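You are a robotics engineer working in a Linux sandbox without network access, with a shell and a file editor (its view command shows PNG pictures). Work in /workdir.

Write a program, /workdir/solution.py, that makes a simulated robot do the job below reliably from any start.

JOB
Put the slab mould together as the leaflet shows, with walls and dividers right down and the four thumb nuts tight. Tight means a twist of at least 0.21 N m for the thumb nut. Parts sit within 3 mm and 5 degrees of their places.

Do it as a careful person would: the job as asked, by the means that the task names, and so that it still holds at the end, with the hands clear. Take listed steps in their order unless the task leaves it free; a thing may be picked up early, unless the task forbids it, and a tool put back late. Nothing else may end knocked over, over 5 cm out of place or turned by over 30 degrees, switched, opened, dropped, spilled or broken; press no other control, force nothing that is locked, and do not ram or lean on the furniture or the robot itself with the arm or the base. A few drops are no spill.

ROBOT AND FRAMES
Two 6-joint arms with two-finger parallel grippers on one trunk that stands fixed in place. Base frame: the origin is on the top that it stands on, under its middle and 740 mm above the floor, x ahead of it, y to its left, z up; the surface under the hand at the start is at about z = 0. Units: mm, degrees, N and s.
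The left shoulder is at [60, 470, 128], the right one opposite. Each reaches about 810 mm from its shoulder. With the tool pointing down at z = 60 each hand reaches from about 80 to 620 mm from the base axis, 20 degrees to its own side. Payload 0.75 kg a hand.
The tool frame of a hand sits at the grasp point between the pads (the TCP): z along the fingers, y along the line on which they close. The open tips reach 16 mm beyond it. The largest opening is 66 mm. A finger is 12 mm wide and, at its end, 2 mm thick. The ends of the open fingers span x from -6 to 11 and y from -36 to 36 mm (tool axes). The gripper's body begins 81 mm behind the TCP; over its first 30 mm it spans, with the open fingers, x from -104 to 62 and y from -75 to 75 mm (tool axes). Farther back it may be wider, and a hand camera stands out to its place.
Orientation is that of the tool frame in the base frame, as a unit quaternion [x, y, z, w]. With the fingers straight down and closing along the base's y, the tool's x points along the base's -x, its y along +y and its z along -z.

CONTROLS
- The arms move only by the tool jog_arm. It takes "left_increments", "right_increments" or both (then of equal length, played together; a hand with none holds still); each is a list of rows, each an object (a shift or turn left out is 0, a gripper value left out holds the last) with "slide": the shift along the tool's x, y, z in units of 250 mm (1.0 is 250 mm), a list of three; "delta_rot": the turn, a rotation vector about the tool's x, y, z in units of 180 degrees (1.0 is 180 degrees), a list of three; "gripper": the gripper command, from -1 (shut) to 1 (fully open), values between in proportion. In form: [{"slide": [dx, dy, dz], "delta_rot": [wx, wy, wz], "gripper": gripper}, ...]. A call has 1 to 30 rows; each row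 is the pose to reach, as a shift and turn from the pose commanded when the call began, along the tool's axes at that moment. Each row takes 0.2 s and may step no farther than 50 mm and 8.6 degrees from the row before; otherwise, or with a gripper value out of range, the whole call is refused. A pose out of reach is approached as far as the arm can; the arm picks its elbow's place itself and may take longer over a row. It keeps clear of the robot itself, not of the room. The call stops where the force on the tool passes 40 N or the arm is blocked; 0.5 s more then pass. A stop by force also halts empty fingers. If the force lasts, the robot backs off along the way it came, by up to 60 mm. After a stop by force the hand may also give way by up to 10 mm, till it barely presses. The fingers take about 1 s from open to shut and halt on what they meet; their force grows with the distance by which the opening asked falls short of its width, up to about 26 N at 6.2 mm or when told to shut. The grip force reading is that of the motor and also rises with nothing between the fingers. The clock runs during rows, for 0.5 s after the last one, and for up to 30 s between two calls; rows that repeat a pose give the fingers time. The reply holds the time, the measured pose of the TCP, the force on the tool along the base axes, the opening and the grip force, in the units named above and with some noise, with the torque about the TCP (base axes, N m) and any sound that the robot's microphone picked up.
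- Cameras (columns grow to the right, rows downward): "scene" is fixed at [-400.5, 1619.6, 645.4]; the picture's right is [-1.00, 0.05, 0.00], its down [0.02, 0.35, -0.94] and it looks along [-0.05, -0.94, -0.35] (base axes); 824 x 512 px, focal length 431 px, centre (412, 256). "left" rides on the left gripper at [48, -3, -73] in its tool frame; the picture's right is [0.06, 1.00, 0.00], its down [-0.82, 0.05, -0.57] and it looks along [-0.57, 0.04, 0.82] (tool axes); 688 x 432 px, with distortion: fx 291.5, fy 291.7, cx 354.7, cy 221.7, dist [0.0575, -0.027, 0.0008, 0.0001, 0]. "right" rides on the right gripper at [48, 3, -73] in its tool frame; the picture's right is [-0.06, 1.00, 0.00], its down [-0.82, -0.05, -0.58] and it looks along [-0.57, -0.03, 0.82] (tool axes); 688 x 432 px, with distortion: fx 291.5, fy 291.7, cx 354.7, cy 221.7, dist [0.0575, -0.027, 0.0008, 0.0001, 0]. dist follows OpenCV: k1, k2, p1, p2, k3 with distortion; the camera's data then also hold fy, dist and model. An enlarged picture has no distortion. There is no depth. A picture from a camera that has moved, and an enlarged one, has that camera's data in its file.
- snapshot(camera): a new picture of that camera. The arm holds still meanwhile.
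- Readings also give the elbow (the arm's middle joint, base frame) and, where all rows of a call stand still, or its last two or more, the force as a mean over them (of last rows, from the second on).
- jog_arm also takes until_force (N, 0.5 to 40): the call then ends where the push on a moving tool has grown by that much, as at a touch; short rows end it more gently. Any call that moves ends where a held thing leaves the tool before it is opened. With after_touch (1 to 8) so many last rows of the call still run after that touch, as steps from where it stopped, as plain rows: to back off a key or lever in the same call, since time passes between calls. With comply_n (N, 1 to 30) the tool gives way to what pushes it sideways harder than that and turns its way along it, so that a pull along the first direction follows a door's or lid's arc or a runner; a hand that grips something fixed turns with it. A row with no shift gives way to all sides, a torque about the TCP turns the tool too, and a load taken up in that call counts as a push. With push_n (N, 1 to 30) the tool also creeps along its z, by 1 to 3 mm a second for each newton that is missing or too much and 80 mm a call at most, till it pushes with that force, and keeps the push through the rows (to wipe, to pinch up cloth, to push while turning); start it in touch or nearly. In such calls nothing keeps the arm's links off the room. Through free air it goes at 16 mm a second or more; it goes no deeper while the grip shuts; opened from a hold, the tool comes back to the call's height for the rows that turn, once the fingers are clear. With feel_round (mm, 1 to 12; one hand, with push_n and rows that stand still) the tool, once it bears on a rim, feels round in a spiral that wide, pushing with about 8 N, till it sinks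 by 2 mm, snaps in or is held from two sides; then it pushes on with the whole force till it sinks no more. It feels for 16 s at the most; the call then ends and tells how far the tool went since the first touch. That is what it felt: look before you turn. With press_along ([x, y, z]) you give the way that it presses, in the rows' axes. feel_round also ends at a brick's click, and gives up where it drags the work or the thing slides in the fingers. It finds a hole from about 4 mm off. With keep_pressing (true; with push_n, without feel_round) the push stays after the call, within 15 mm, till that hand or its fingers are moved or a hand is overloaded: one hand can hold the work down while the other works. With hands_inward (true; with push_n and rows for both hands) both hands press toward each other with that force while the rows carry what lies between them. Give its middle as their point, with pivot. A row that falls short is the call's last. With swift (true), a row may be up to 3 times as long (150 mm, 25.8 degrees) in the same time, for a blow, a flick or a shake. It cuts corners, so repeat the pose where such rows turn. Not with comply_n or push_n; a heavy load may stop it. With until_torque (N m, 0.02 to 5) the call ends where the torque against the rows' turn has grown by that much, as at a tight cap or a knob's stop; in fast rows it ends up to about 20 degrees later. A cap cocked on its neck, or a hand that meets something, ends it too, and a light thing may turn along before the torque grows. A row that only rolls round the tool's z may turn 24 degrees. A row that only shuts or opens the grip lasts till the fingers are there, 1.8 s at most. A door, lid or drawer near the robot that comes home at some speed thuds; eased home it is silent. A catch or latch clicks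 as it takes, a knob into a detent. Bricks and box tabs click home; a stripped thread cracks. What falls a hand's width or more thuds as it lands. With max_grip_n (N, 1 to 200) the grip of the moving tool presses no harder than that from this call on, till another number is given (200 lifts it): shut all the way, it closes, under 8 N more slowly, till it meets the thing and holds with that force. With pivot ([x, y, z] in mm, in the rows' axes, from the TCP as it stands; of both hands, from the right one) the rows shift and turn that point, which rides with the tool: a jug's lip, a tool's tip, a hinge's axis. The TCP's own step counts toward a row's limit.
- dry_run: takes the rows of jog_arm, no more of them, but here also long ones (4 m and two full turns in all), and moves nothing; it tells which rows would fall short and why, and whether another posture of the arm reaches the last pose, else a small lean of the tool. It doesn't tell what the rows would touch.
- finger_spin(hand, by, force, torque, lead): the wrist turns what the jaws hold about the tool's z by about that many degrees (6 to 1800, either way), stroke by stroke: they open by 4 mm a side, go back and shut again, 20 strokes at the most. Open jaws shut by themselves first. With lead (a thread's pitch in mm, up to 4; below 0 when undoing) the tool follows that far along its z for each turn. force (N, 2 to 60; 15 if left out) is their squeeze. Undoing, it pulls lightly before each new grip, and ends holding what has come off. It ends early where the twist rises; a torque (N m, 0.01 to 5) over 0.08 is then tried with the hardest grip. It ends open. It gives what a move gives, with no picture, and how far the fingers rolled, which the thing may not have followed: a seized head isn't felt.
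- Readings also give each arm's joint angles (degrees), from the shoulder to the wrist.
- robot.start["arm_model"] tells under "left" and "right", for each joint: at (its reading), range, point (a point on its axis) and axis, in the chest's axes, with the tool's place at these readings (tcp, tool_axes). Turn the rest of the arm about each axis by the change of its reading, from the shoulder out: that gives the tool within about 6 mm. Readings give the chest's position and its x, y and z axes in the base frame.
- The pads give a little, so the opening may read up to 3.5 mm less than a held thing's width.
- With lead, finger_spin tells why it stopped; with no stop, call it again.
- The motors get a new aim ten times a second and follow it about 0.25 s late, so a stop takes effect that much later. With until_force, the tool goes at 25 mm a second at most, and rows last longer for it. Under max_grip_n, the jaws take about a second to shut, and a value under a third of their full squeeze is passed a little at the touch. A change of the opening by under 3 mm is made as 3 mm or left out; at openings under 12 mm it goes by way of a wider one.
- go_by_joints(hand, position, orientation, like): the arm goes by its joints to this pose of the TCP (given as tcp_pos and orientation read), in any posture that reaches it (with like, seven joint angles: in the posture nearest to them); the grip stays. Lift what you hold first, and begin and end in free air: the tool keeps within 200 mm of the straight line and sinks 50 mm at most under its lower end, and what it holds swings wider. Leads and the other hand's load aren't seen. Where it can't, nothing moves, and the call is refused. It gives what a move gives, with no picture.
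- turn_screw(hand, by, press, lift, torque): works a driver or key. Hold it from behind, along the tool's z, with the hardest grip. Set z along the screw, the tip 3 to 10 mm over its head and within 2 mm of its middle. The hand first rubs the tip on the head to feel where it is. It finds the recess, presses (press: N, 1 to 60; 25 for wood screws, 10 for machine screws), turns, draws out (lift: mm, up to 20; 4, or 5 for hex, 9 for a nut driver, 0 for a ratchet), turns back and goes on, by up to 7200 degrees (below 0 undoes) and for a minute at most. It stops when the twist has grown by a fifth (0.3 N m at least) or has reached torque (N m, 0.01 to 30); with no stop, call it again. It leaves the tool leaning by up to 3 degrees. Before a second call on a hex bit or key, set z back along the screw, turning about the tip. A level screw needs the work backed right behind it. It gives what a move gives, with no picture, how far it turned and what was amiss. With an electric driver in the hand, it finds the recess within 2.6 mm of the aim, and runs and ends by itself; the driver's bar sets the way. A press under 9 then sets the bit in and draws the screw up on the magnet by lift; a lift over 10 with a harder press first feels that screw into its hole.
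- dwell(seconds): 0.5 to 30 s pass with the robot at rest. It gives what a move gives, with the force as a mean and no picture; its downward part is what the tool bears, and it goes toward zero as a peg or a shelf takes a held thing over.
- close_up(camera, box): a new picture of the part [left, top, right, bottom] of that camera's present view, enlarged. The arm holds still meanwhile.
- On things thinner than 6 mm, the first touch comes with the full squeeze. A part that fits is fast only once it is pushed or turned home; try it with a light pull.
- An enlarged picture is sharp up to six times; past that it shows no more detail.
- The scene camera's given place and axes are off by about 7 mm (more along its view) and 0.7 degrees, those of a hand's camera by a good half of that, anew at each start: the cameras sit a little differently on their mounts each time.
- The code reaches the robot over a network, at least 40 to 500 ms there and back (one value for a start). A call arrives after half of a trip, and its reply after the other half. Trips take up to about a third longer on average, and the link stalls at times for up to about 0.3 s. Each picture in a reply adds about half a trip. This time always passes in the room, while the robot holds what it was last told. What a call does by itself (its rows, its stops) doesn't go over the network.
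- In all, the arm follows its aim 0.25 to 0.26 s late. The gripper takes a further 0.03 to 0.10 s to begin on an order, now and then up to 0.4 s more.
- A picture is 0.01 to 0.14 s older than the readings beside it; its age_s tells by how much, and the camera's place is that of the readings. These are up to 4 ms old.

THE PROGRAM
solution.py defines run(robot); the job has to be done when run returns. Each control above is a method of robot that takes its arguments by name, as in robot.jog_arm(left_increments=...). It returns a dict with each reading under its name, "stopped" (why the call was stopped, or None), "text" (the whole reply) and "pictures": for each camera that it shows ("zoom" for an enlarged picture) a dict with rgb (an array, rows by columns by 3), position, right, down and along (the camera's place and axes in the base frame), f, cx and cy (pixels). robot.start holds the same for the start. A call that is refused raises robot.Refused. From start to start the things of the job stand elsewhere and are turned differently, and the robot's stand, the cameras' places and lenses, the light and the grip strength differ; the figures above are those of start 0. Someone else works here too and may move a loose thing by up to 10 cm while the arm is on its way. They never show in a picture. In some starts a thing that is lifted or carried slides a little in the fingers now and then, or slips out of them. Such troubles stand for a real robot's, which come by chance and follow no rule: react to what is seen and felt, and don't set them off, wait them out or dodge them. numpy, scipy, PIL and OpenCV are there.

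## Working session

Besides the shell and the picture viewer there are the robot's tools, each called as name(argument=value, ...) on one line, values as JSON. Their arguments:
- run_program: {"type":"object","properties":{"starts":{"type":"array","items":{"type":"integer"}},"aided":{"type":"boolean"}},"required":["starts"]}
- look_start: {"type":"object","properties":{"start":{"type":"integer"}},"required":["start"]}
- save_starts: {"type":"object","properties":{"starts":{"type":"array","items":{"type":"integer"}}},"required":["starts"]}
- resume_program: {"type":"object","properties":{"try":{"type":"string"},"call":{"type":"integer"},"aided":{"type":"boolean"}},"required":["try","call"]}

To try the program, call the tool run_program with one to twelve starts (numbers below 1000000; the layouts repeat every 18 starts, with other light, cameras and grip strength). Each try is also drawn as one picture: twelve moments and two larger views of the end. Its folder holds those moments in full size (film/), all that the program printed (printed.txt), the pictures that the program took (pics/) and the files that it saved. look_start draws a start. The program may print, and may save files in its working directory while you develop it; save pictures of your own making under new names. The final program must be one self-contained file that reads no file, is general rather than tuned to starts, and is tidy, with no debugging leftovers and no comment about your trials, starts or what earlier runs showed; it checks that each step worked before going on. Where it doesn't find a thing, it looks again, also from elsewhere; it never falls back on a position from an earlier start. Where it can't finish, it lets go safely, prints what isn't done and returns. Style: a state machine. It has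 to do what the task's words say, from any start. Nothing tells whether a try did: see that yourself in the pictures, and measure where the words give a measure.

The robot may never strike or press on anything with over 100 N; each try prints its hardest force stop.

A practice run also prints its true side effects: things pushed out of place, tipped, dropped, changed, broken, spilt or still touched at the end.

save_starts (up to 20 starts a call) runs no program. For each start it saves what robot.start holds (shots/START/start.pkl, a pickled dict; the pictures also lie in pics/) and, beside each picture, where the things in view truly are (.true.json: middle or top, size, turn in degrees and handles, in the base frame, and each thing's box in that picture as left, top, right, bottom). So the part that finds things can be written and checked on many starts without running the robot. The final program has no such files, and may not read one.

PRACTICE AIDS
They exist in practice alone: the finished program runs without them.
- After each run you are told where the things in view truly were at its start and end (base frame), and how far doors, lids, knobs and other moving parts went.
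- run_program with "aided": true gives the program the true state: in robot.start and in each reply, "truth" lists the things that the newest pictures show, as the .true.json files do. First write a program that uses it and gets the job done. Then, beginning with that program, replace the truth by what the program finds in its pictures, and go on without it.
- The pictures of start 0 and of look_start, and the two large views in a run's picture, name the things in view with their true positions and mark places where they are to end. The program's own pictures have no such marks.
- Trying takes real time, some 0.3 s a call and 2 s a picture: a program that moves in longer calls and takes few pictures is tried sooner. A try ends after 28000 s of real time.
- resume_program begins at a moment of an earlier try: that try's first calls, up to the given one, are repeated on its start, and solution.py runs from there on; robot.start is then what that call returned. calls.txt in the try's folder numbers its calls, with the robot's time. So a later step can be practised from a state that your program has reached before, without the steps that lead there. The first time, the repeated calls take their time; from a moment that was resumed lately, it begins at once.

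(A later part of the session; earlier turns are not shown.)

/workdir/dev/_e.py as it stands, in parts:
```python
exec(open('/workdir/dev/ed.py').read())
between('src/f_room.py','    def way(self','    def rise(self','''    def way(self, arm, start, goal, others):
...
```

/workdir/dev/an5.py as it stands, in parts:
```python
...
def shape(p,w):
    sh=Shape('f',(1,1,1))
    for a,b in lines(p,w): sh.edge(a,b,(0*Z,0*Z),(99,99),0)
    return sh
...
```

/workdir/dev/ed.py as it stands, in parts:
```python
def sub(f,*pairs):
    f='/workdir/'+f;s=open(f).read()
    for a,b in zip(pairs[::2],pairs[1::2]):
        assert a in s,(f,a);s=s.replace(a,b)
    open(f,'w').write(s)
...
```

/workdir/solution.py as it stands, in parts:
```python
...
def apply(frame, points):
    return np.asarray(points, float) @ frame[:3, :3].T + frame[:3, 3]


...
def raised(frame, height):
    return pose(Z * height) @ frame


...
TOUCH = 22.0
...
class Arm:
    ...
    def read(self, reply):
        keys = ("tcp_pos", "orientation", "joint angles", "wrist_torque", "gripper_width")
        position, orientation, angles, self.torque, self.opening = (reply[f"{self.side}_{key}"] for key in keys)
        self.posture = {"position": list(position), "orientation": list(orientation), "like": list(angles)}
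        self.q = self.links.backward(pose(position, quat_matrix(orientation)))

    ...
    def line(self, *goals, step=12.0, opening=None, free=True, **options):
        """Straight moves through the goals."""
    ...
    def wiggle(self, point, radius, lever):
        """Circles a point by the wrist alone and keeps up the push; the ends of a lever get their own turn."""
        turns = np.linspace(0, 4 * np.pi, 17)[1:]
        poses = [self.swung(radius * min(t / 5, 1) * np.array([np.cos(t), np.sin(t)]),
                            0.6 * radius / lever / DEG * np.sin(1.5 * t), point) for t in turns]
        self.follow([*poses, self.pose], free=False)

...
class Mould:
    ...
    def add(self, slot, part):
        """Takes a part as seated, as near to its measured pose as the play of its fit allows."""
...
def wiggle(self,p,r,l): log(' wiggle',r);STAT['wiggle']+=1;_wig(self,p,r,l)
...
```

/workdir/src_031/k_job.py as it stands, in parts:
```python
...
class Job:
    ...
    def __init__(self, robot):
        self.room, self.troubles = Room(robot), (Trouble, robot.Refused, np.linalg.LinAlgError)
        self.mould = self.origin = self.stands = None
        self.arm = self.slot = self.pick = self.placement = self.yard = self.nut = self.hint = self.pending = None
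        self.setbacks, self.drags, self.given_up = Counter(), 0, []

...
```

```bash
cd /workdir; cat src/e_survey.py src/f_room.py; cat build.sh
```

```text
# ---------------------------------------------------------------------------- finding things

CONFIRMED = 0.72
STAND_SLOTS = dict(zip(PLATES, (-44.0, 7.0, 51.0, 91.0)))


def flattened(frame, height=0.0):
    return flat_pose(frame[0, 3], frame[1, 3], height, heading(frame[:3, 0]))


def stand_body(frame):
    slots = [(shape, pose((0, y, STAND_TOP + shape.size[2] / 2))) for shape, y in STAND_SLOTS.items()]
    return Body(frame, parts=slots)


def best_place(views, probes, centre, span, yaws, step=10.0):
    """The pose on the table at which marks on a thing meet the colours they expect.

    Each probe is a function of the picture, points at which it should be high and as many at
    which it should be low.
    """
    maps = [[cv2.GaussianBlur(feature(view.image), (0, 0), 2.5) for feature, _, _ in probes] for view in views]
    grid = np.arange(-span, span + 1, step)
    shifts = np.array([(centre[0] + x, centre[1] + y, 0) for x in grid for y in grid])
    best = (-np.inf, None)
    for yaw in yaws:
        score = np.zeros(len(shifts))
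        for view, view_maps in zip(views, maps):
            for feature_map, (_, high, low) in zip(view_maps, probes):
                pixels = view.project((shifts[:, None] + np.vstack([high, low]) @ turn_z(yaw).T).reshape(-1, 3))
                u, v = np.clip(pixels, 0, view.size - 1).astype(int).T
                values = np.where(view.shows(pixels), feature_map[v, u], np.nan).reshape(len(shifts), 2, -1)
                score += np.nan_to_num(np.tanh(values[:, 0] - values[:, 1])).mean(axis=1)
        if score.max() > best[0]:
            best = (score.max(), flat_pose(*shifts[score.argmax()], yaw))
    return best[1]


def closest_place(views, probes, guess, span):
    """The best place within a span and an eighth of a turn of a guess: first coarsely, then finely."""
    coarse = best_place(views, probes, guess[:2, 3], span, heading(guess[:3, 0]) + np.arange(-45, 46, 5))
    return best_place(views, probes, coarse[:2, 3], 24, heading(coarse[:3, 0]) + np.arange(-4, 5), 3)


def greenness(image):
    return np.clip(8 * (image[..., 1] - image[..., ::2].max(axis=2)) / (image[..., 1] + 20), 0, 2)


def orangeness(image):
    return np.clip(8 * ((image[..., 0] - image[..., 2]) / (image[..., 0] + 20) - 0.45), 0, 2)


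def paleness(image):
    return 3 * np.log((image[..., 0] + 8) / (image[..., 2] + 8)).clip(-1, -0.05) + np.log(image[..., 0] + 8)


def plate_probe(feature, shape, y):
    """Marks on the upper edge of a plate in a stand, and next to it."""
    half, top = shape.size[0] / 2, STAND_TOP + shape.size[2]
    along = np.linspace(10 - half, half - 10, 6)
    high = [(x, y, top - 6) for x in (*along, *along)] + [(s * (half - 8), y, top - 6) for s in (1, -1, 1, -1)]
    low = [(x, y + side, top + 14) for side in (-22, 22) for x in along]
    low += [(s * (half + beyond), y, top - 6) for beyond in (10, 20) for s in (1, -1)]
    return feature, np.array(high), np.array(low)


def base_probe():
    """Marks just inside and outside the edge of the base."""
    marks = [((x, s * 95), (0, s)) for x in np.linspace(-120, 120, 7) for s in (1, -1)]
    marks += [((s * 140, y), (s, 0)) for y in np.linspace(-75, 75, 5) for s in (1, -1)]
    edge, out = (np.array(column, float) for column in zip(*marks))
    level = np.full(len(edge), FLOOR)
    return paleness, np.c_[edge - 11 * out, level], np.c_[edge + 14 * out, level]


def leaflet_probe():
    """Marks on the leaning leaflet, and on the table before and beside it."""
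    ys = np.linspace(-195, 195, 14)
    high = [(12, y, 16) for y in ys] + [(x, s * 198, 1.37 * x) for x in (15, 40) for s in (1, -1)]
    low = [(-14, y, 0) for y in ys] + [(x, s * 230, 1.37 * x) for x in (15, 40) for s in (1, -1)]
    return paleness, np.array(high), np.array(low)


STAND_PROBES = [plate_probe(greenness, LONG_DIVIDER, STAND_SLOTS[LONG_DIVIDER]),
                plate_probe(orangeness, SHORT_DIVIDER, STAND_SLOTS[SHORT_DIVIDER])]


def calibrate_eye(arm, views):
    """Finds where the camera sits on its hand from the outlines of the open fingers."""
    fingers, found = Body(np.eye(4), finger_shape(FULL_OPENING)), []
    for view in views:
        frame, blind = view.pose, view.blind
        view.pose, view.blind = arm.eye, np.zeros_like(blind)
        fit = Fit([view], [fingers], {view: spread_of(arm.eye, 4, 0.4)}).run(54)
        found.append((fit.support(fingers), difference(view.pose, arm.eye)))
        view.pose, view.blind = frame, blind
    best = max(support for support, _ in found)
    arm.eye = nudged(arm.eye, np.median([step for support, step in found if support > best - 0.06], axis=0))


class Sighting:
    """One picture of one body: where the camera was in the body's frame, and how surely."""

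    def __init__(self, arm, view, body):
        self.arm, self.q, self.view, self.body, self.support = arm, arm.q.copy(), view, body, 0.0

    def reckoned(self):
        """The view, placed where the arm's readings put it."""
        self.view.pose = self.arm.links.true_pose(self.q) @ self.arm.eye
        self.view.blind = self.arm.finger_cover(self.view)
        return self.view

    def match(self, shift, turn, reach):
        """Fits the camera to the picture; edges may slide along themselves, so it starts in several places."""
        view, body, self.support = self.view, self.body, -1
        for along in (0, 1.5, -1.5, 3, -3):
            view.pose = pose(along * shift * body.pose[:3, 0]) @ self.reckoned().pose
            trial = Fit([view], [body], {view: spread_of(view.pose, shift, turn)}).run(reach).run(14)
            support = trial.support(body, least=60)
            if support > self.support:
                fit, self.support, self.camera = trial, support, inv(body.pose) @ view.pose
            if support > 0.85:
                break
        floor = np.diag([0.35, 0.35, 0.35, 0.1, 0.1, 0.1]) ** 2
        self.weights = np.linalg.cholesky(inv(2 * fit.covariance + floor)).T

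    def miss(self, errors, frame):
        return self.weights @ difference(self.arm.links.true_pose(self.q, errors) @ self.arm.eye, frame @ self.camera)


def calibrate(sightings):
    """Finds the arms' errors and the bodies' places on the table that explain the sightings best."""
    sightings = [s for s in sightings if s.support > CONFIRMED]
    arms, bodies = (list(dict.fromkeys(getattr(s, key) for s in sightings)) for key in ("arm", "body"))
    if not sightings:
        return
    size = len(Linkage.ERROR_SPREAD)
    stiffness = np.concatenate([Linkage.ERROR_SPREAD ** -2] * len(arms) + [np.full(3, 1e-6)] * len(bodies))
    values = np.concatenate([arm.links.errors for arm in arms] +
                            [(*body.pose[:2, 3], heading(body.pose[:3, 0])) for body in bodies])
    for round_ in range(6):
        matrix, vector = np.diag(stiffness), -stiffness * values
        for sighting in sightings:
            own = np.r_[size * arms.index(sighting.arm) + np.arange(size),
                        size * len(arms) + 3 * bodies.index(sighting.body) + np.arange(3)]
            trials = values[own] + np.vstack([np.zeros(len(own)), 0.01 * np.eye(len(own))])
            misses = np.array([sighting.miss(v[:size], flat_pose(v[-3], v[-2], 0, v[-1])) for v in trials])
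            slopes = (misses[1:] - misses[0]) * 100
            sighting.error = norm(misses[0])
            trust = 1 / (1 + (sighting.error / 4) ** 2) if round_ else 1
            matrix[np.ix_(own, own)] += trust * slopes @ slopes.T
            vector[own] -= trust * slopes @ misses[0]
        values = values + np.linalg.solve(matrix, vector)
    for i, arm in enumerate(arms):
        arm.links.errors = values[size * i:size * (i + 1)]
    for body, (x, y, yaw) in zip(bodies, values[size * len(arms):].reshape(-1, 3)):
        body.pose = flat_pose(x, y, 0, yaw)


# ---------------------------------------------------------------------------- getting about

CRUISE = 92.0
MAST_RADIUS = 35.0


class Room:
    """What the arms have to keep clear of, and how they get from pose to pose."""

    def __init__(self, robot):
        self.arms = [Arm(robot, side) for side in ("left", "right")]
        self.arms[1].partner, self.arms[0].partner = self.arms
        self.leaflet = None

    def gap(self, balls, others=None):
        """How far these balls stay from the mast, the leaflet and the other balls."""
        centres = balls[:, :3]
        gaps = norm(centres[:, :2], axis=1) - MAST_RADIUS
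        if self.leaflet is not None:
            x, y, z = apply(inv(self.leaflet), centres).T
            gaps = np.minimum(gaps, np.max([0.589 * z - 0.808 * x, abs(y) - 215, z - 270], axis=0))
        if others is not None:
            apart = norm(centres[:, None] - others[:, :3], axis=2) - others[:, 3]
            gaps = np.minimum(gaps, apart.min(axis=1) - 10)
        return (gaps - balls[:, 3]).min()

    @staticmethod
    def lowest(balls):
        return (balls[:, 2] - balls[:, 3]).min()

    def aloft(self, arm, frame, load=None):
        """The pose straight above this one at which the arm clears all that stands on the table."""
        return raised(frame, max(CRUISE + 2 - self.lowest(arm.balls(frame, load)), 0))

    def way(self, arm, start, goal, others):
        """Poses that lead from start to goal clear of everything, or None."""
        margin = min(15, self.gap(arm.balls(start), others) - 3, self.gap(arm.balls(goal)) - 3)
        hump = arm.links.route(start, goal)
        hump = raised(hump[len(hump) // 2], 50)
        out, back = arm.tucked(start), arm.tucked(goal)
        for stops in ([], [hump], [back], [out], [raised(start, 60), raised(goal, 60)], [out, back],
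                      [raised(start, 40), out, back, raised(goal, 40)], [out, arm.park, back]):
            if all(np.isfinite(arm.links.strain(stop)) for stop in stops):
                stops = [start, *stops, goal]
                way = [frame for a, b in zip(stops, stops[1:]) for frame in arm.links.route(a, b)]
                if all(self.gap(balls, others) > margin and self.lowest(balls) > CRUISE - 4
                       for balls in map(arm.balls, way)):
                    return way
        return None

    def rise(self, arm):
        """Lifts the hand clear; where straight up is out of reach, it leans toward its parking pose."""
        high = self.aloft(arm, arm.pose)
        if high[2, 3] > arm.pose[2, 3] + 1:
            lean = difference(arm.park, high)
            goals = (self.aloft(arm, nudged(high, share * lean)) for share in np.arange(0, 1, 0.05))
            arm.line(next((goal for goal in goals if arm.links.allows(arm.links.joints(goal), 1)), arm.park))

    def travel(self, arm, goal, opening=None):
        """Up, across and down to the goal; the other arm makes room if it has to and is free."""
        end, other = self.aloft(arm, goal), arm.partner
        if not arm.links.allows(arm.links.joints(end), 1):
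            raise Trouble(f"a pose is out of the {arm.side} arm's reach")
        self.rise(arm)
        if arm.adrift:
            arm.realign()
        start = self.aloft(arm, arm.pose)
        way = self.way(arm, start, end, other.balls(other.pose))
        if way is None and not other.load and norm(difference(other.pose, other.park)) > 30:
            self.travel(other, other.park)
            way = self.way(arm, start, end, other.balls(other.pose))
        if way is None:
            raise Blocked(f"the {arm.side} arm's way is blocked")
        arm.follow(way, opening)
        if end[2, 3] > goal[2, 3] + 1:
            arm.line(goal)

    def put_back(self, arm):
        """Lowers what the hand holds to where it was taken from, as far as it goes, and lets go of it."""
        hand, foot = arm.load.source, apply(arm.load.grip, -Z * arm.load.shape.size[2] / 2)
        with suppress(Trouble):
            entry = raised(hand, 12 * (arm.load.shape in PLATES))
            self.travel(arm, arm.before_dip(entry, foot, 12))
            arm.steer(entry, foot, arm.load.shape.size[0] / 2)
            arm.dip(entry, foot)
            for _ in range(3):
                if arm.line(hand, step=2.5, free=False, until_force=TOUCH) and (arm.pose - hand)[2, 3] < 5:
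                    break
                arm.wiggle(apply(arm.pose, foot), 2.5, arm.load.shape.size[0] / 2)
        arm.grip(arm.opening + 18)
        arm.load = None

    def viewpoints(self, arm, target, yaw, elevation, distances, off_axis, others=None):
        """The poses at these distances from which the arm can look at a point, each with its strain."""
        for distance in distances:
            frame = arm.viewpoint(target, yaw, elevation, distance, off_axis)
            strain = arm.links.strain(frame)
            if strain < 12:
                balls = arm.balls(frame)
                if self.lowest(balls) > CRUISE + 2 and self.gap(balls, others) > 25:
                    yield strain, frame

    def face(self, arm, target, yaw, elevation, distance, off_axis=20):
        """Brings the camera as near as it can to this bearing, elevation and distance from a point."""
        choices = []
        for turn, tilt, scale in itertools.product((0, 20, -20, 45, -45, 80, -80), (0, 12, -12), (1, 0.85, 1.2)):
            cost = (turn / 25) ** 2 + (tilt / 10) ** 2 + (scale != 1)
            found = self.viewpoints(arm, target, yaw + turn, elevation + tilt, [distance * scale], off_axis)
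            choices += [(cost + strain, frame) for strain, frame in found]
        for _, frame in sorted(choices, key=first)[:8]:
            with suppress(Blocked):
                return self.travel(arm, frame, FULL_OPENING)
        raise Trouble(f"the {arm.side} arm has no place to look from")
#!/bin/bash
# build.sh [dev tail files...] : concatenates src (+ dev tails) into solution.py
cd /workdir; cat src/*.py "$@" > solution.py; python3 -c "import ast;ast.parse(open('solution.py').read())" && wc -l solution.py
```

```bash
cd /workdir; cat > /tmp/e2.py <<'E'
exec(open('/workdir/dev/ed.py').read())
sub('src/f_room.py','''        """Lowers what the hand holds to where it was taken from, as far as it goes, and lets go of it."""
''','''        """Lowers what the hand holds to where it was taken from, or else straight down, and lets go of it."""
''','''        with suppress(Trouble):
            entry = raised(hand, 12''','''        try:
            entry = raised(hand, 12''','''                arm.wiggle(apply(arm.pose, foot), 2.5, arm.load.shape.size[0] / 2)
''','''                arm.wiggle(apply(arm.pose, foot), 2.5, arm.load.shape.size[0] / 2)
        except Slipped:
            pass
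        except Trouble:
            with suppress(Trouble):
                arm.line(raised(arm.pose, -apply(arm.pose, foot)[2]), step=5, free=False, until_force=TOUCH)
''')
sub('src/k_job.py','(Trouble, robot.Refused, np.linalg.LinAlgError)','(Trouble, robot.Refused, ValueError, cv2.error)')
E
python3 /tmp/e2.py; python3 -c "import numpy as np;print(np.__version__, issubclass(np.linalg.LinAlgError,ValueError))"; python3 dev/lint.py; ./build.sh; awk 'length>120' solution.py | wc -l; python3 -m pyflakes solution.py 2>&1 | head; grep -n "open(\|pickle\|truth\|aided\|import " solution.py; grep -n "#" solution.py | grep -v "# ---"
```

```text
2.3.5 True
stored only set()
unknown attrs {'half_span', 'DIRECTIONS', 'stance', 'least_support', 'ERROR_SPREAD', 'width', 'clearance'}
2669 solution.py
0
python3.13: No module named pyflakes
7:import itertools
8:from collections import Counter
9:from contextlib import suppress
10:from dataclasses import dataclass, replace
11:from operator import attrgetter, itemgetter
13:import cv2
14:import numpy as np
15:from scipy.spatial.transform import Rotation
565:    # Joint offsets, shift of the foot, sag of three joints, shift and tilt of the tool.
```

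```bash
cd /workdir; python3 - <<'E'
import symtable,builtins
src=open('solution.py').read();g={};exec(compile(src,'s','exec'),g) if False else None
import importlib.util,sys
sp=importlib.util.spec_from_file_location('sol','solution.py');m=importlib.util.module_from_spec(sp);sys.modules['sol']=m;sp.loader.exec_module(m)
used=set()
def walk(t):
    for s in t.get_symbols():
        if s.is_global() and s.is_referenced():
            used.add(s.get_name())
            if not hasattr(m,s.get_name()) and not hasattr(builtins,s.get_name()): print('undefined',s.get_name(),t.get_name())
    for c in t.get_children(): walk(c)
walk(symtable.symtable(src,'s','exec'))
print('unused',[k for k in vars(m) if k not in used and not k.startswith('__')])
E
rm -rf __pycache__ src_032; cp -r src src_032; md5sum solution.py
```

```text
undefined x top
undefined y top
undefined tilt top
undefined step top
undefined yaw top
unused ['run']
babb315c2148ec68555d34814eaf666a  solution.py
```

run_program(starts=[400,401,402,403,404,405,406,407,408,409,410,411])

```text
start 400: the program ran to its end; ended at 1795 s after 929 calls; force stops 0; side effects: none; picture: runs/032_start400/film.png
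truly, at the start (base frame, mm): mould base middle [288.0, 29.0, 41.0], turned -165.0 degrees; side wall middle [336.0, 351.0, 37.0], turned 177.0 degrees; end wall middle [333.0, 300.0, 37.0], turned 177.0 degrees; long divider middle [331.0, 256.0, 43.0], turned 177.0 degrees; short divider middle [329.0, 216.0, 43.0], turned 177.0 degrees; side wall middle [330.0, -312.0, 37.0], turned 0.0 degrees; end wall middle [330.0, -261.0, 37.0], turned 0.0 degrees; long divider middle [330.0, -217.0, 43.0], turned 0.0 degrees; short divider middle [330.0, -177.0, 43.0], turned 0.0 degrees; thumb nut middle [315.0, 439.0, 14.0], turned 164.0 degrees; thumb nut middle [296.0, -366.0, 21.0], turned 90.0 degrees; thumb nut middle [372.0, 403.0, 21.0], turned 87.0 degrees; thumb nut middle [369.0, -382.0, 21.0], turned -172.0 degrees; plate stand middle [330.0, -268.0, 13.0], turned -90.0 degrees; plate stand middle [334.0, 307.0, 13.0], turned -93.0 degrees; slab mould leaflet middle [589.0, 32.0, 133.0], turned -89.0 degrees
truly, at the end (base frame, mm): mould base middle [256.0, 14.0, 41.0], turned -172.0 degrees; side wall middle [246.0, 89.0, 45.0], turned -172.0 degrees; end wall middle [359.0, 29.0, 45.0], turned 98.0 degrees; long divider middle [254.0, 36.0, 51.0], turned 8.0 degrees; short divider middle [289.0, 18.0, 51.0], turned -81.0 degrees; side wall middle [268.0, -61.0, 45.0], turned 8.0 degrees; end wall middle [154.0, -1.0, 45.0], turned -82.0 degrees; long divider middle [260.0, -9.0, 51.0], turned -172.0 degrees; short divider middle [224.0, 9.0, 51.0], turned 98.0 degrees; thumb nut middle [363.0, 106.0, 79.0], turned -93.0 degrees; thumb nut middle [150.0, -78.0, 79.0], turned -80.0 degrees; thumb nut middle [127.0, 71.0, 79.0], turned 145.0 degrees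; thumb nut middle [385.0, -43.0, 79.0], turned 3.0 degrees; plate stand middle [334.0, 307.0, 13.0], turned -93.0 degrees; plate stand middle [330.0, -269.0, 13.0], turned -90.0 degrees; face cloth middle [311.0, -557.0, 20.0], its own corners [[331.0, -484.0, 5.0], [255.0, -546.0, 3.0], [289.0, -701.0, 3.0], [408.0, -496.0, 5.0]], 35% lying open
The mould is together and its four nuts are tight.

start 401: the program ran to its end; ended at 1668 s after 959 calls; force stops 0; side effects: none; picture: runs/032_start401/film.png
truly, at the start (base frame, mm): mould base middle [295.0, 24.0, 41.0], turned 149.0 degrees; side wall middle [348.0, 358.0, 37.0], turned 177.0 degrees; end wall middle [345.0, 307.0, 37.0], turned 177.0 degrees; long divider middle [343.0, 263.0, 43.0], turned 177.0 degrees; short divider middle [341.0, 223.0, 43.0], turned 177.0 degrees; side wall middle [330.0, -309.0, 37.0], turned -3.0 degrees; end wall middle [332.0, -258.0, 37.0], turned -3.0 degrees; long divider middle [334.0, -214.0, 43.0], turned -3.0 degrees; short divider middle [336.0, -174.0, 43.0], turned -3.0 degrees; thumb nut middle [331.0, 446.0, 14.0], turned -4.0 degrees; thumb nut middle [317.0, -363.0, 21.0], turned 158.0 degrees; thumb nut middle [385.0, 410.0, 21.0], turned 87.0 degrees; plate stand middle [346.0, 314.0, 13.0], turned -93.0 degrees; slab mould leaflet middle [577.0, 102.0, 133.0], turned -90.0 degrees; plate stand middle [332.0, -265.0, 13.0], turned -93.0 degrees
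truly, at the end (base frame, mm): mould base middle [273.0, 29.0, 41.0], turned 155.0 degrees; side wall middle [305.0, 97.0, 45.0], turned 155.0 degrees; end wall middle [179.0, 72.0, 45.0], turned -115.0 degrees; long divider middle [283.0, 49.0, 51.0], turned -25.0 degrees; short divider middle [244.0, 42.0, 51.0], turned -115.0 degrees; side wall middle [242.0, -41.0, 45.0], turned -25.0 degrees; end wall middle [367.0, -15.0, 45.0], turned 65.0 degrees; long divider middle [263.0, 7.0, 51.0], turned 155.0 degrees; short divider middle [304.0, 14.0, 51.0], turned 65.0 degrees; thumb nut middle [197.0, 147.0, 79.0], turned 58.0 degrees; thumb nut middle [133.0, 10.0, 79.0], turned -66.0 degrees; thumb nut middle [413.0, 47.0, 79.0], turned 124.0 degrees; thumb nut middle [349.0, -90.0, 79.0], turned -30.0 degrees; plate stand middle [346.0, 314.0, 13.0], turned -93.0 degrees; plate stand middle [332.0, -265.0, 13.0], turned -93.0 degrees; face cloth middle [311.0, -557.0, 20.0], its own corners [[331.0, -484.0, 5.0], [255.0, -546.0, 3.0], [289.0, -701.0, 3.0], [408.0, -496.0, 5.0]], 35% lying open
The mould is together and its four nuts are tight.

start 402: the program ran to its end; ended at 1882 s after 974 calls; force stops 0; side effects: none; picture: runs/032_start402/film.png
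truly, at the start (base frame, mm): mould base middle [275.0, 30.0, 41.0], turned -166.0 degrees; side wall middle [336.0, 358.0, 37.0], turned 165.0 degrees; end wall middle [323.0, 308.0, 37.0], turned 165.0 degrees; long divider middle [312.0, 266.0, 43.0], turned 165.0 degrees; short divider middle [302.0, 227.0, 43.0], turned 165.0 degrees; side wall middle [328.0, -318.0, 37.0], turned -6.0 degrees; end wall middle [334.0, -268.0, 37.0], turned -6.0 degrees; long divider middle [339.0, -224.0, 43.0], turned -6.0 degrees; short divider middle [343.0, -184.0, 43.0], turned -6.0 degrees; thumb nut middle [317.0, 419.0, 21.0], turned 75.0 degrees; thumb nut middle [287.0, -435.0, 9.0], turned 144.0 degrees; thumb nut middle [374.0, 438.0, 14.0], turned 164.0 degrees; thumb nut middle [356.0, -376.0, 21.0], turned 84.0 degrees; plate stand middle [325.0, 315.0, 13.0], turned -105.0 degrees; plate stand middle [333.0, -275.0, 13.0], turned -96.0 degrees; slab mould leaflet middle [587.0, 3.0, 133.0], turned -88.0 degrees
truly, at the end (base frame, mm): mould base middle [285.0, 10.0, 41.0], turned -175.0 degrees; side wall middle [279.0, 86.0, 45.0], turned -175.0 degrees; end wall middle [389.0, 20.0, 45.0], turned 95.0 degrees; long divider middle [283.0, 34.0, 51.0], turned 5.0 degrees; short divider middle [319.0, 13.0, 51.0], turned -85.0 degrees; side wall middle [292.0, -65.0, 45.0], turned 5.0 degrees; end wall middle [182.0, 1.0, 45.0], turned -85.0 degrees; long divider middle [287.0, -12.0, 51.0], turned -175.0 degrees; short divider middle [253.0, 9.0, 51.0], turned 95.0 degrees; thumb nut middle [159.0, 75.0, 79.0], turned 152.0 degrees; thumb nut middle [173.0, -75.0, 79.0], turned 0.0 degrees; thumb nut middle [397.0, 96.0, 79.0], turned -57.0 degrees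; thumb nut middle [410.0, -54.0, 79.0], turned -120.0 degrees; plate stand middle [325.0, 315.0, 13.0], turned -105.0 degrees; plate stand middle [333.0, -275.0, 13.0], turned -97.0 degrees; face cloth middle [311.0, -557.0, 20.0], its own corners [[330.0, -484.0, 5.0], [255.0, -546.0, 3.0], [289.0, -701.0, 3.0], [407.0, -496.0, 5.0]], 35% lying open
The mould is together and its four nuts are tight.

start 403: the program ran to its end; ended at 1862 s after 1084 calls; force stops 0; side effects: none; picture: runs/032_start403/film.png
truly, at the start (base frame, mm): mould base middle [250.0, 19.0, 41.0], turned 16.0 degrees; side wall middle [245.0, 337.0, 37.0], turned -173.0 degrees; end wall middle [251.0, 287.0, 37.0], turned -173.0 degrees; long divider middle [256.0, 243.0, 43.0], turned -173.0 degrees; short divider middle [261.0, 203.0, 43.0], turned -173.0 degrees; side wall middle [280.0, -312.0, 37.0], turned 0.0 degrees; end wall middle [280.0, -261.0, 37.0], turned 0.0 degrees; long divider middle [280.0, -217.0, 43.0], turned 0.0 degrees; short divider middle [280.0, -177.0, 43.0], turned 0.0 degrees; thumb nut middle [244.0, 375.0, 21.0], turned -156.0 degrees; thumb nut middle [262.0, -371.0, 21.0], turned 66.0 degrees; thumb nut middle [312.0, 408.0, 14.0], turned -82.0 degrees; thumb nut middle [314.0, -366.0, 21.0], turned 90.0 degrees; slab mould leaflet middle [531.0, 69.0, 133.0], turned -89.0 degrees; plate stand middle [250.0, 294.0, 13.0], turned -83.0 degrees; plate stand middle [280.0, -268.0, 13.0], turned -90.0 degrees
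truly, at the end (base frame, mm): mould base middle [261.0, 3.0, 41.0], turned 7.0 degrees; side wall middle [252.0, 78.0, 45.0], turned -173.0 degrees; end wall middle [365.0, 16.0, 45.0], turned 97.0 degrees; long divider middle [259.0, 26.0, 51.0], turned 7.0 degrees; short divider middle [295.0, 7.0, 51.0], turned -83.0 degrees; side wall middle [271.0, -73.0, 45.0], turned 7.0 degrees; end wall middle [159.0, -9.0, 45.0], turned -83.0 degrees; long divider middle [265.0, -19.0, 51.0], turned -173.0 degrees; short divider middle [229.0, 0.0, 51.0], turned 97.0 degrees; thumb nut middle [370.0, 93.0, 79.0], turned -40.0 degrees; thumb nut middle [152.0, -87.0, 79.0], turned -107.0 degrees; thumb nut middle [134.0, 63.0, 79.0], turned 78.0 degrees; thumb nut middle [389.0, -57.0, 79.0], turned -112.0 degrees; plate stand middle [249.0, 295.0, 13.0], turned -83.0 degrees; plate stand middle [281.0, -264.0, 13.0], turned -91.0 degrees; face cloth middle [261.0, -557.0, 20.0], its own corners [[281.0, -484.0, 5.0], [205.0, -546.0, 3.0], [239.0, -701.0, 3.0], [358.0, -496.0, 5.0]], 35% lying open
Setback in insert_plate: a pose is out of the right arm's reach.
Setback in carry: a pose is out of the right arm's reach.
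Setback in carry: a pose is out of the right arm's reach.
The mould is together and its four nuts are tight.

start 404: the program ran to its end; ended at 1678 s after 975 calls; force stops 0; side effects: none; picture: runs/032_start404/film.png
truly, at the start (base frame, mm): mould base middle [276.0, 23.0, 41.0], turned -163.0 degrees; side wall middle [317.0, 344.0, 37.0], turned 167.0 degrees; end wall middle [306.0, 294.0, 37.0], turned 167.0 degrees; long divider middle [296.0, 251.0, 43.0], turned 167.0 degrees; short divider middle [288.0, 212.0, 43.0], turned 167.0 degrees; side wall middle [330.0, -312.0, 37.0], turned 0.0 degrees; end wall middle [330.0, -261.0, 37.0], turned 0.0 degrees; long divider middle [330.0, -217.0, 43.0], turned 0.0 degrees; short divider middle [330.0, -177.0, 43.0], turned 0.0 degrees; thumb nut middle [272.0, 415.0, 21.0], turned 78.0 degrees; thumb nut middle [271.0, -358.0, 21.0], turned -145.0 degrees; thumb nut middle [372.0, 378.0, 21.0], turned -45.0 degrees; thumb nut middle [383.0, -373.0, 21.0], turned 92.0 degrees; plate stand middle [330.0, -268.0, 13.0], turned -90.0 degrees; plate stand middle [307.0, 301.0, 13.0], turned -103.0 degrees; slab mould leaflet middle [595.0, -28.0, 133.0], turned -90.0 degrees
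truly, at the end (base frame, mm): mould base middle [286.0, 5.0, 41.0], turned -169.0 degrees; side wall middle [273.0, 80.0, 45.0], turned -169.0 degrees; end wall middle [389.0, 25.0, 45.0], turned 101.0 degrees; long divider middle [283.0, 28.0, 51.0], turned 11.0 degrees; short divider middle [320.0, 12.0, 51.0], turned -79.0 degrees; side wall middle [301.0, -70.0, 45.0], turned 11.0 degrees; end wall middle [185.0, -14.0, 45.0], turned -79.0 degrees; long divider middle [292.0, -18.0, 51.0], turned -169.0 degrees; short divider middle [254.0, -1.0, 51.0], turned 101.0 degrees; thumb nut middle [389.0, 101.0, 79.0], turned -172.0 degrees; thumb nut middle [183.0, -91.0, 79.0], turned 40.0 degrees; thumb nut middle [155.0, 57.0, 79.0], turned 63.0 degrees; plate stand middle [307.0, 299.0, 13.0], turned -103.0 degrees; plate stand middle [330.0, -269.0, 13.0], turned -90.0 degrees; face cloth middle [311.0, -557.0, 20.0], its own corners [[330.0, -484.0, 5.0], [255.0, -546.0, 3.0], [289.0, -701.0, 3.0], [407.0, -496.0, 5.0]], 35% lying open
The mould is together and its four nuts are tight.

start 405: the program ran to its end; ended at 1762 s after 888 calls; force stops 0; side effects: none; picture: runs/032_start405/film.png
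truly, at the start (base frame, mm): mould base middle [292.0, -19.0, 41.0], turned -1.0 degrees; side wall middle [320.0, 353.0, 37.0], turned 178.0 degrees; end wall middle [318.0, 302.0, 37.0], turned 178.0 degrees; long divider middle [316.0, 258.0, 43.0], turned 178.0 degrees; short divider middle [315.0, 218.0, 43.0], turned 178.0 degrees; side wall middle [325.0, -299.0, 37.0], turned -4.0 degrees; end wall middle [328.0, -248.0, 37.0], turned -4.0 degrees; long divider middle [331.0, -205.0, 43.0], turned -4.0 degrees; short divider middle [334.0, -165.0, 43.0], turned -4.0 degrees; thumb nut middle [279.0, 397.0, 21.0], turned -33.0 degrees; thumb nut middle [287.0, -351.0, 21.0], turned 86.0 degrees; thumb nut middle [439.0, 434.0, 9.0], turned 168.0 degrees; thumb nut middle [364.0, -348.0, 21.0], turned -2.0 degrees; plate stand middle [318.0, 309.0, 13.0], turned -92.0 degrees; plate stand middle [328.0, -255.0, 13.0], turned -94.0 degrees; slab mould leaflet middle [588.0, -7.0, 133.0], turned -90.0 degrees
truly, at the end (base frame, mm): mould base middle [290.0, -22.0, 41.0], turned -1.0 degrees; side wall middle [291.0, 54.0, 45.0], turned 179.0 degrees; end wall middle [186.0, -21.0, 45.0], turned -91.0 degrees; long divider middle [291.0, 1.0, 51.0], turned -1.0 degrees; short divider middle [257.0, -22.0, 51.0], turned -91.0 degrees; side wall middle [289.0, -98.0, 45.0], turned -1.0 degrees; end wall middle [394.0, -24.0, 45.0], turned 89.0 degrees; long divider middle [290.0, -46.0, 51.0], turned 179.0 degrees; short divider middle [323.0, -23.0, 51.0], turned 89.0 degrees; thumb nut middle [410.0, 52.0, 79.0], turned 44.0 degrees; thumb nut middle [170.0, -96.0, 79.0], turned -131.0 degrees; thumb nut middle [172.0, 55.0, 79.0], turned 166.0 degrees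; thumb nut middle [408.0, -99.0, 79.0], turned 154.0 degrees; plate stand middle [318.0, 308.0, 13.0], turned -92.0 degrees; plate stand middle [328.0, -256.0, 13.0], turned -94.0 degrees; face cloth middle [311.0, -557.0, 20.0], its own corners [[331.0, -484.0, 5.0], [255.0, -546.0, 3.0], [289.0, -701.0, 3.0], [408.0, -496.0, 5.0]], 35% lying open
The mould is together and its four nuts are tight.

start 406: the program ran to its end; ended at 1731 s after 923 calls; force stops 0; side effects: none; picture: runs/032_start406/film.png
truly, at the start (base frame, mm): mould base middle [314.0, 116.0, 41.0], turned -99.0 degrees; side wall middle [332.0, 459.0, 37.0], turned 170.0 degrees; end wall middle [323.0, 409.0, 37.0], turned 170.0 degrees; long divider middle [316.0, 366.0, 43.0], turned 170.0 degrees; short divider middle [309.0, 326.0, 43.0], turned 170.0 degrees; side wall middle [330.0, -212.0, 37.0], turned 0.0 degrees; end wall middle [330.0, -161.0, 37.0], turned 0.0 degrees; long divider middle [330.0, -117.0, 43.0], turned 0.0 degrees; short divider middle [330.0, -77.0, 43.0], turned 0.0 degrees; thumb nut middle [307.0, 518.0, 21.0], turned 80.0 degrees; thumb nut middle [252.0, -269.0, 14.0], turned 93.0 degrees; thumb nut middle [375.0, 523.0, 21.0], turned -20.0 degrees; thumb nut middle [375.0, -279.0, 21.0], turned -92.0 degrees; plate stand middle [330.0, -168.0, 13.0], turned -90.0 degrees; plate stand middle [324.0, 416.0, 13.0], turned -100.0 degrees; slab mould leaflet middle [593.0, 213.0, 133.0], turned -90.0 degrees
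truly, at the end (base frame, mm): mould base middle [274.0, 121.0, 41.0], turned -87.0 degrees; side wall middle [350.0, 125.0, 45.0], turned 93.0 degrees; end wall middle [269.0, 224.0, 45.0], turned -177.0 degrees; long divider middle [298.0, 122.0, 51.0], turned -87.0 degrees; short divider middle [273.0, 154.0, 51.0], turned -177.0 degrees; side wall middle [199.0, 116.0, 45.0], turned -87.0 degrees; end wall middle [281.0, 17.0, 45.0], turned 3.0 degrees; long divider middle [252.0, 119.0, 51.0], turned 93.0 degrees; short divider middle [277.0, 88.0, 51.0], turned 3.0 degrees; thumb nut middle [343.0, 244.0, 79.0], turned 169.0 degrees; thumb nut middle [206.0, -3.0, 79.0], turned 106.0 degrees; thumb nut middle [192.0, 235.0, 79.0], turned 31.0 degrees; thumb nut middle [357.0, 6.0, 79.0], turned 59.0 degrees; plate stand middle [324.0, 416.0, 13.0], turned -100.0 degrees; face cloth middle [311.0, -457.0, 20.0], its own corners [[331.0, -384.0, 5.0], [255.0, -446.0, 3.0], [289.0, -601.0, 3.0], [408.0, -396.0, 5.0]], 35% lying open; plate stand middle [330.0, -170.0, 13.0], turned -90.0 degrees
The mould is together and its four nuts are tight.

start 407: the program ran to its end; ended at 1628 s after 933 calls; force stops 0; side effects: none; picture: runs/032_start407/film.png
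truly, at the start (base frame, mm): mould base middle [226.0, -1.0, 41.0], turned 17.0 degrees; side wall middle [276.0, 351.0, 37.0], turned 172.0 degrees; end wall middle [269.0, 300.0, 37.0], turned 172.0 degrees; long divider middle [263.0, 257.0, 43.0], turned 172.0 degrees; short divider middle [258.0, 217.0, 43.0], turned 172.0 degrees; side wall middle [294.0, -316.0, 37.0], turned 10.0 degrees; end wall middle [285.0, -266.0, 37.0], turned 10.0 degrees; long divider middle [277.0, -223.0, 43.0], turned 10.0 degrees; short divider middle [270.0, -183.0, 43.0], turned 10.0 degrees; thumb nut middle [304.0, 429.0, 13.0], turned 0.0 degrees; thumb nut middle [270.0, -375.0, 21.0], turned 100.0 degrees; thumb nut middle [362.0, 404.0, 14.0], turned 82.0 degrees; thumb nut middle [337.0, -363.0, 21.0], turned 100.0 degrees; slab mould leaflet middle [546.0, 14.0, 133.0], turned -85.0 degrees; plate stand middle [270.0, 307.0, 13.0], turned -98.0 degrees; plate stand middle [286.0, -273.0, 13.0], turned -80.0 degrees
truly, at the end (base frame, mm): mould base middle [252.0, 5.0, 41.0], turned 9.0 degrees; side wall middle [240.0, 80.0, 45.0], turned -171.0 degrees; end wall middle [355.0, 22.0, 45.0], turned 99.0 degrees; long divider middle [249.0, 29.0, 51.0], turned 9.0 degrees; short divider middle [285.0, 11.0, 51.0], turned -81.0 degrees; side wall middle [265.0, -70.0, 45.0], turned 9.0 degrees; end wall middle [150.0, -11.0, 45.0], turned -81.0 degrees; long divider middle [256.0, -17.0, 51.0], turned -171.0 degrees; short divider middle [220.0, 1.0, 51.0], turned 99.0 degrees; thumb nut middle [123.0, 61.0, 79.0], turned 98.0 degrees; thumb nut middle [147.0, -88.0, 79.0], turned -88.0 degrees; thumb nut middle [357.0, 99.0, 79.0], turned -83.0 degrees;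 thumb nut middle [382.0, -50.0, 79.0], turned -96.0 degrees; plate stand middle [270.0, 308.0, 13.0], turned -98.0 degrees; plate stand middle [286.0, -275.0, 13.0], turned -80.0 degrees; face cloth middle [261.0, -557.0, 20.0], its own corners [[280.0, -484.0, 5.0], [205.0, -546.0, 3.0], [239.0, -701.0, 3.0], [357.0, -496.0, 5.0]], 35% lying open
Setback in pick_plate: a part slipped out of the fingers.
Setback in pick_nut: the nut is not where it was.
The mould is together and its four nuts are tight.

start 408: the program ran to its end; ended at 1676 s after 999 calls; force stops 0; side effects: none; picture: runs/032_start408/film.png
truly, at the start (base frame, mm): mould base middle [255.0, -28.0, 41.0], turned -174.0 degrees; side wall middle [333.0, 340.0, 37.0], turned -179.0 degrees; end wall middle [334.0, 289.0, 37.0], turned -179.0 degrees; long divider middle [335.0, 245.0, 43.0], turned -179.0 degrees; short divider middle [335.0, 205.0, 43.0], turned -179.0 degrees; side wall middle [330.0, -312.0, 37.0], turned 0.0 degrees; end wall middle [330.0, -261.0, 37.0], turned 0.0 degrees; long divider middle [330.0, -217.0, 43.0], turned 0.0 degrees; short divider middle [330.0, -177.0, 43.0], turned 0.0 degrees; thumb nut middle [318.0, 377.0, 21.0], turned -93.0 degrees; thumb nut middle [296.0, -366.0, 21.0], turned 90.0 degrees; thumb nut middle [366.0, 394.0, 21.0], turned 91.0 degrees; thumb nut middle [333.0, -441.0, 9.0], turned 106.0 degrees; plate stand middle [334.0, 296.0, 13.0], turned -89.0 degrees; plate stand middle [330.0, -268.0, 13.0], turned -90.0 degrees; slab mould leaflet middle [596.0, 54.0, 133.0], turned -89.0 degrees
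truly, at the end (base frame, mm): mould base middle [253.0, -28.0, 41.0], turned -175.0 degrees; side wall middle [247.0, 47.0, 45.0], turned -175.0 degrees; end wall middle [150.0, -36.0, 45.0], turned -85.0 degrees; long divider middle [251.0, -5.0, 51.0], turned 4.0 degrees; short divider middle [220.0, -30.0, 51.0], turned -85.0 degrees; side wall middle [259.0, -103.0, 45.0], turned 5.0 degrees; end wall middle [357.0, -20.0, 45.0], turned 95.0 degrees; long divider middle [256.0, -51.0, 51.0], turned -176.0 degrees; short divider middle [287.0, -25.0, 51.0], turned 94.0 degrees; thumb nut middle [365.0, 56.0, 79.0], turned -4.0 degrees; thumb nut middle [140.0, -113.0, 79.0], turned -86.0 degrees; thumb nut middle [128.0, 37.0, 79.0], turned 167.0 degrees; thumb nut middle [377.0, -94.0, 79.0], turned 43.0 degrees; plate stand middle [334.0, 295.0, 13.0], turned -89.0 degrees; plate stand middle [329.0, -271.0, 13.0], turned -90.0 degrees; face cloth middle [311.0, -557.0, 20.0], its own corners [[331.0, -484.0, 5.0], [255.0, -546.0, 3.0], [289.0, -701.0, 3.0], [408.0, -496.0, 5.0]], 35% lying open
The mould is together and its four nuts are tight.

start 409: the program ran to its end; ended at 1619 s after 930 calls; force stops 0; side effects: none; picture: runs/032_start409/film.png
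truly, at the start (base frame, mm): mould base middle [308.0, 13.0, 41.0], turned -94.0 degrees; side wall middle [327.0, 342.0, 37.0], turned 176.0 degrees; end wall middle [323.0, 291.0, 37.0], turned 176.0 degrees; long divider middle [320.0, 247.0, 43.0], turned 176.0 degrees; short divider middle [317.0, 208.0, 43.0], turned 176.0 degrees; side wall middle [334.0, -317.0, 37.0], turned -1.0 degrees; end wall middle [335.0, -266.0, 37.0], turned -1.0 degrees; long divider middle [336.0, -222.0, 43.0], turned -1.0 degrees; short divider middle [336.0, -182.0, 43.0], turned -1.0 degrees; thumb nut middle [300.0, 442.0, 14.0], turned -179.0 degrees; thumb nut middle [223.0, -368.0, 9.0], turned 164.0 degrees; thumb nut middle [365.0, 394.0, 21.0], turned 86.0 degrees; thumb nut middle [368.0, -371.0, 21.0], turned 89.0 degrees; plate stand middle [335.0, -273.0, 13.0], turned -91.0 degrees; plate stand middle [324.0, 298.0, 13.0], turned -94.0 degrees; slab mould leaflet middle [575.0, 21.0, 133.0], turned -83.0 degrees
truly, at the end (base frame, mm): mould base middle [303.0, 14.0, 41.0], turned -93.0 degrees; side wall middle [379.0, 9.0, 45.0], turned 87.0 degrees; end wall middle [310.0, 117.0, 45.0], turned 177.0 degrees; long divider middle [327.0, 12.0, 51.0], turned 86.0 degrees; short divider middle [306.0, 47.0, 51.0], turned 177.0 degrees; side wall middle [228.0, 18.0, 45.0], turned -93.0 degrees; end wall middle [297.0, -90.0, 45.0], turned -3.0 degrees; long divider middle [280.0, 15.0, 51.0], turned 86.0 degrees; short divider middle [301.0, -19.0, 51.0], turned -4.0 degrees; thumb nut middle [386.0, 128.0, 79.0], turned -145.0 degrees; thumb nut middle [221.0, -101.0, 79.0], turned -66.0 degrees; thumb nut middle [235.0, 137.0, 79.0], turned 178.0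 degrees; thumb nut middle [372.0, -110.0, 79.0], turned -96.0 degrees; plate stand middle [324.0, 298.0, 13.0], turned -94.0 degrees; plate stand middle [335.0, -275.0, 13.0], turned -91.0 degrees; face cloth middle [311.0, -557.0, 20.0], its own corners [[330.0, -484.0, 5.0], [255.0, -546.0, 3.0], [289.0, -701.0, 3.0], [407.0, -496.0, 5.0]], 35% lying open
The mould is together and its four nuts are tight.

start 410: the program ran to its end; ended at 1855 s after 1076 calls; force stops 0; side effects: none; picture: runs/032_start410/film.png
truly, at the start (base frame, mm): mould base middle [221.0, 13.0, 41.0], turned -16.0 degrees; side wall middle [274.0, 335.0, 37.0], turned -177.0 degrees; end wall middle [277.0, 284.0, 37.0], turned -177.0 degrees; long divider middle [280.0, 240.0, 43.0], turned -177.0 degrees; short divider middle [282.0, 201.0, 43.0], turned -177.0 degrees; side wall middle [282.0, -294.0, 37.0], turned 3.0 degrees; end wall middle [280.0, -243.0, 37.0], turned 3.0 degrees; long divider middle [278.0, -199.0, 43.0], turned 3.0 degrees; short divider middle [276.0, -159.0, 43.0], turned 3.0 degrees; thumb nut middle [230.0, 378.0, 21.0], turned 20.0 degrees; thumb nut middle [305.0, 391.0, 21.0], turned 93.0 degrees; thumb nut middle [356.0, -359.0, 13.0], turned 27.0 degrees; plate stand middle [280.0, -250.0, 13.0], turned -87.0 degrees; slab mould leaflet middle [519.0, -8.0, 133.0], turned -94.0 degrees; plate stand middle [277.0, 291.0, 13.0], turned -87.0 degrees
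truly, at the end (base frame, mm): mould base middle [240.0, 7.0, 41.0], turned -7.0 degrees; side wall middle [249.0, 82.0, 45.0], turned 173.0 degrees; end wall middle [137.0, 19.0, 45.0], turned -97.0 degrees; long divider middle [243.0, 30.0, 51.0], turned -7.0 degrees; short divider middle [273.0, 2.0, 51.0], turned 83.0 degrees; side wall middle [231.0, -68.0, 45.0], turned -7.0 degrees; end wall middle [343.0, -6.0, 45.0], turned 83.0 degrees; long divider middle [237.0, -16.0, 51.0], turned 173.0 degrees; short divider middle [208.0, 12.0, 51.0], turned 83.0 degrees; thumb nut middle [367.0, 68.0, 79.0], turned 159.0 degrees; thumb nut middle [112.0, -53.0, 79.0], turned 140.0 degrees; thumb nut middle [131.0, 96.0, 79.0], turned 171.0 degrees; thumb nut middle [349.0, -82.0, 79.0], turned -105.0 degrees; plate stand middle [276.0, 293.0, 13.0], turned -87.0 degrees; plate stand middle [280.0, -251.0, 13.0], turned -87.0 degrees; face cloth middle [261.0, -557.0, 20.0], its own corners [[281.0, -484.0, 5.0], [205.0, -546.0, 3.0], [239.0, -701.0, 3.0], [358.0, -496.0, 5.0]], 35% lying open
Setback in pick_nut: the nut is not where it was.
The mould is together and its four nuts are tight.

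start 411: the program ran to its end; ended at 1652 s after 906 calls; force stops 0; side effects: none; picture: runs/032_start411/film.png
truly, at the start (base frame, mm): mould base middle [254.0, 18.0, 41.0], turned -100.0 degrees; side wall middle [335.0, 357.0, 37.0], turned 179.0 degrees; end wall middle [334.0, 306.0, 37.0], turned 179.0 degrees; long divider middle [333.0, 262.0, 43.0], turned 179.0 degrees; short divider middle [332.0, 222.0, 43.0], turned 179.0 degrees; side wall middle [330.0, -312.0, 37.0], turned 0.0 degrees; end wall middle [330.0, -261.0, 37.0], turned 0.0 degrees; long divider middle [330.0, -217.0, 43.0], turned 0.0 degrees; short divider middle [330.0, -177.0, 43.0], turned 0.0 degrees; thumb nut middle [294.0, 438.0, 14.0], turned 20.0 degrees; thumb nut middle [370.0, 410.0, 21.0], turned 89.0 degrees; thumb nut middle [403.0, -403.0, 14.0], turned -99.0 degrees; plate stand middle [334.0, 313.0, 13.0], turned -91.0 degrees; plate stand middle [330.0, -268.0, 13.0], turned -90.0 degrees; slab mould leaflet middle [575.0, 70.0, 133.0], turned -92.0 degrees
truly, at the end (base frame, mm): mould base middle [251.0, 19.0, 41.0], turned -100.0 degrees; side wall middle [326.0, 6.0, 45.0], turned 80.0 degrees; end wall middle [270.0, 121.0, 45.0], turned 170.0 degrees; long divider middle [274.0, 15.0, 51.0], turned -100.0 degrees; short divider middle [257.0, 51.0, 51.0], turned 170.0 degrees; side wall middle [176.0, 31.0, 45.0], turned -100.0 degrees; end wall middle [234.0, -84.0, 45.0], turned -10.0 degrees; long divider middle [229.0, 23.0, 51.0], turned 80.0 degrees; short divider middle [246.0, -15.0, 51.0], turned -9.0 degrees; thumb nut middle [197.0, 149.0, 79.0], turned 147.0 degrees; thumb nut middle [305.0, -112.0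, 79.0], turned -176.0 degrees; thumb nut middle [346.0, 123.0, 79.0], turned -164.0 degrees; thumb nut middle [156.0, -86.0, 79.0], turned -141.0 degrees; plate stand middle [334.0, 313.0, 13.0], turned -91.0 degrees; plate stand middle [330.0, -269.0, 13.0], turned -90.0 degrees; face cloth middle [311.0, -557.0, 20.0], its own corners [[331.0, -484.0, 5.0], [255.0, -546.0, 3.0], [289.0, -701.0, 3.0], [408.0, -496.0, 5.0]], 35% lying open
Setback in pick_plate: a part slipped out of the fingers.
The mould is together and its four nuts are tight.
```

```bash
cd /workdir; ls runs/032_start404 runs/032_start404/film; head -c 600 runs/032_start404/calls.txt; tail -5 runs/032_start404/calls.txt | cut -c1-300
```

```text
runs/032_start404:
calls.txt
film
film.png
pics
printed.txt
solution.py

runs/032_start404/film:
00_0s.png
01_60s.png
02_110s.png
03_159s.png
04_252s.png
05_390s.png
06_599s.png
07_785s.png
08_973s.png
09_1139s.png
10_1406s.png
11_1678s.png
1 2.0 s jog_arm
2 4.2 s jog_arm
3 6.7 s jog_arm
4 6.8 s snapshot
5 9.4 s jog_arm
6 9.5 s snapshot
7 13.5 s jog_arm
8 13.6 s snapshot
9 19.1 s jog_arm
10 19.2 s snapshot
11 23.5 s jog_arm
12 23.6 s snapshot
13 26.8 s jog_arm
14 26.8 s snapshot
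15 31.1 s jog_arm
16 31.2 s snapshot
17 33.9 s jog_arm
18 34.0 s snapshot
19 38.3 s jog_arm
20 38.4 s snapshot
21 44.4 s jog_arm
22 44.5 s snapshot
23 49.0 s jog_arm
24 49.2 s snapshot
25 52.7 s jog_arm
26 52.8 s snapshot
27 60.5 s jog_arm
28 60.6 s snapshot
29 63.7 s jog_arm
30 65.5 s jog_arm
31 67.0 s jog_arm
32 68.8 s jog_arm
33 69.7 s jog_arm
34 71.0 971 1670.7 s go_by_joints
972 1674.2 s jog_arm
973 1674.2 s close_up
974 1675.7 s jog_arm
975 1678.3 s jog_arm
```

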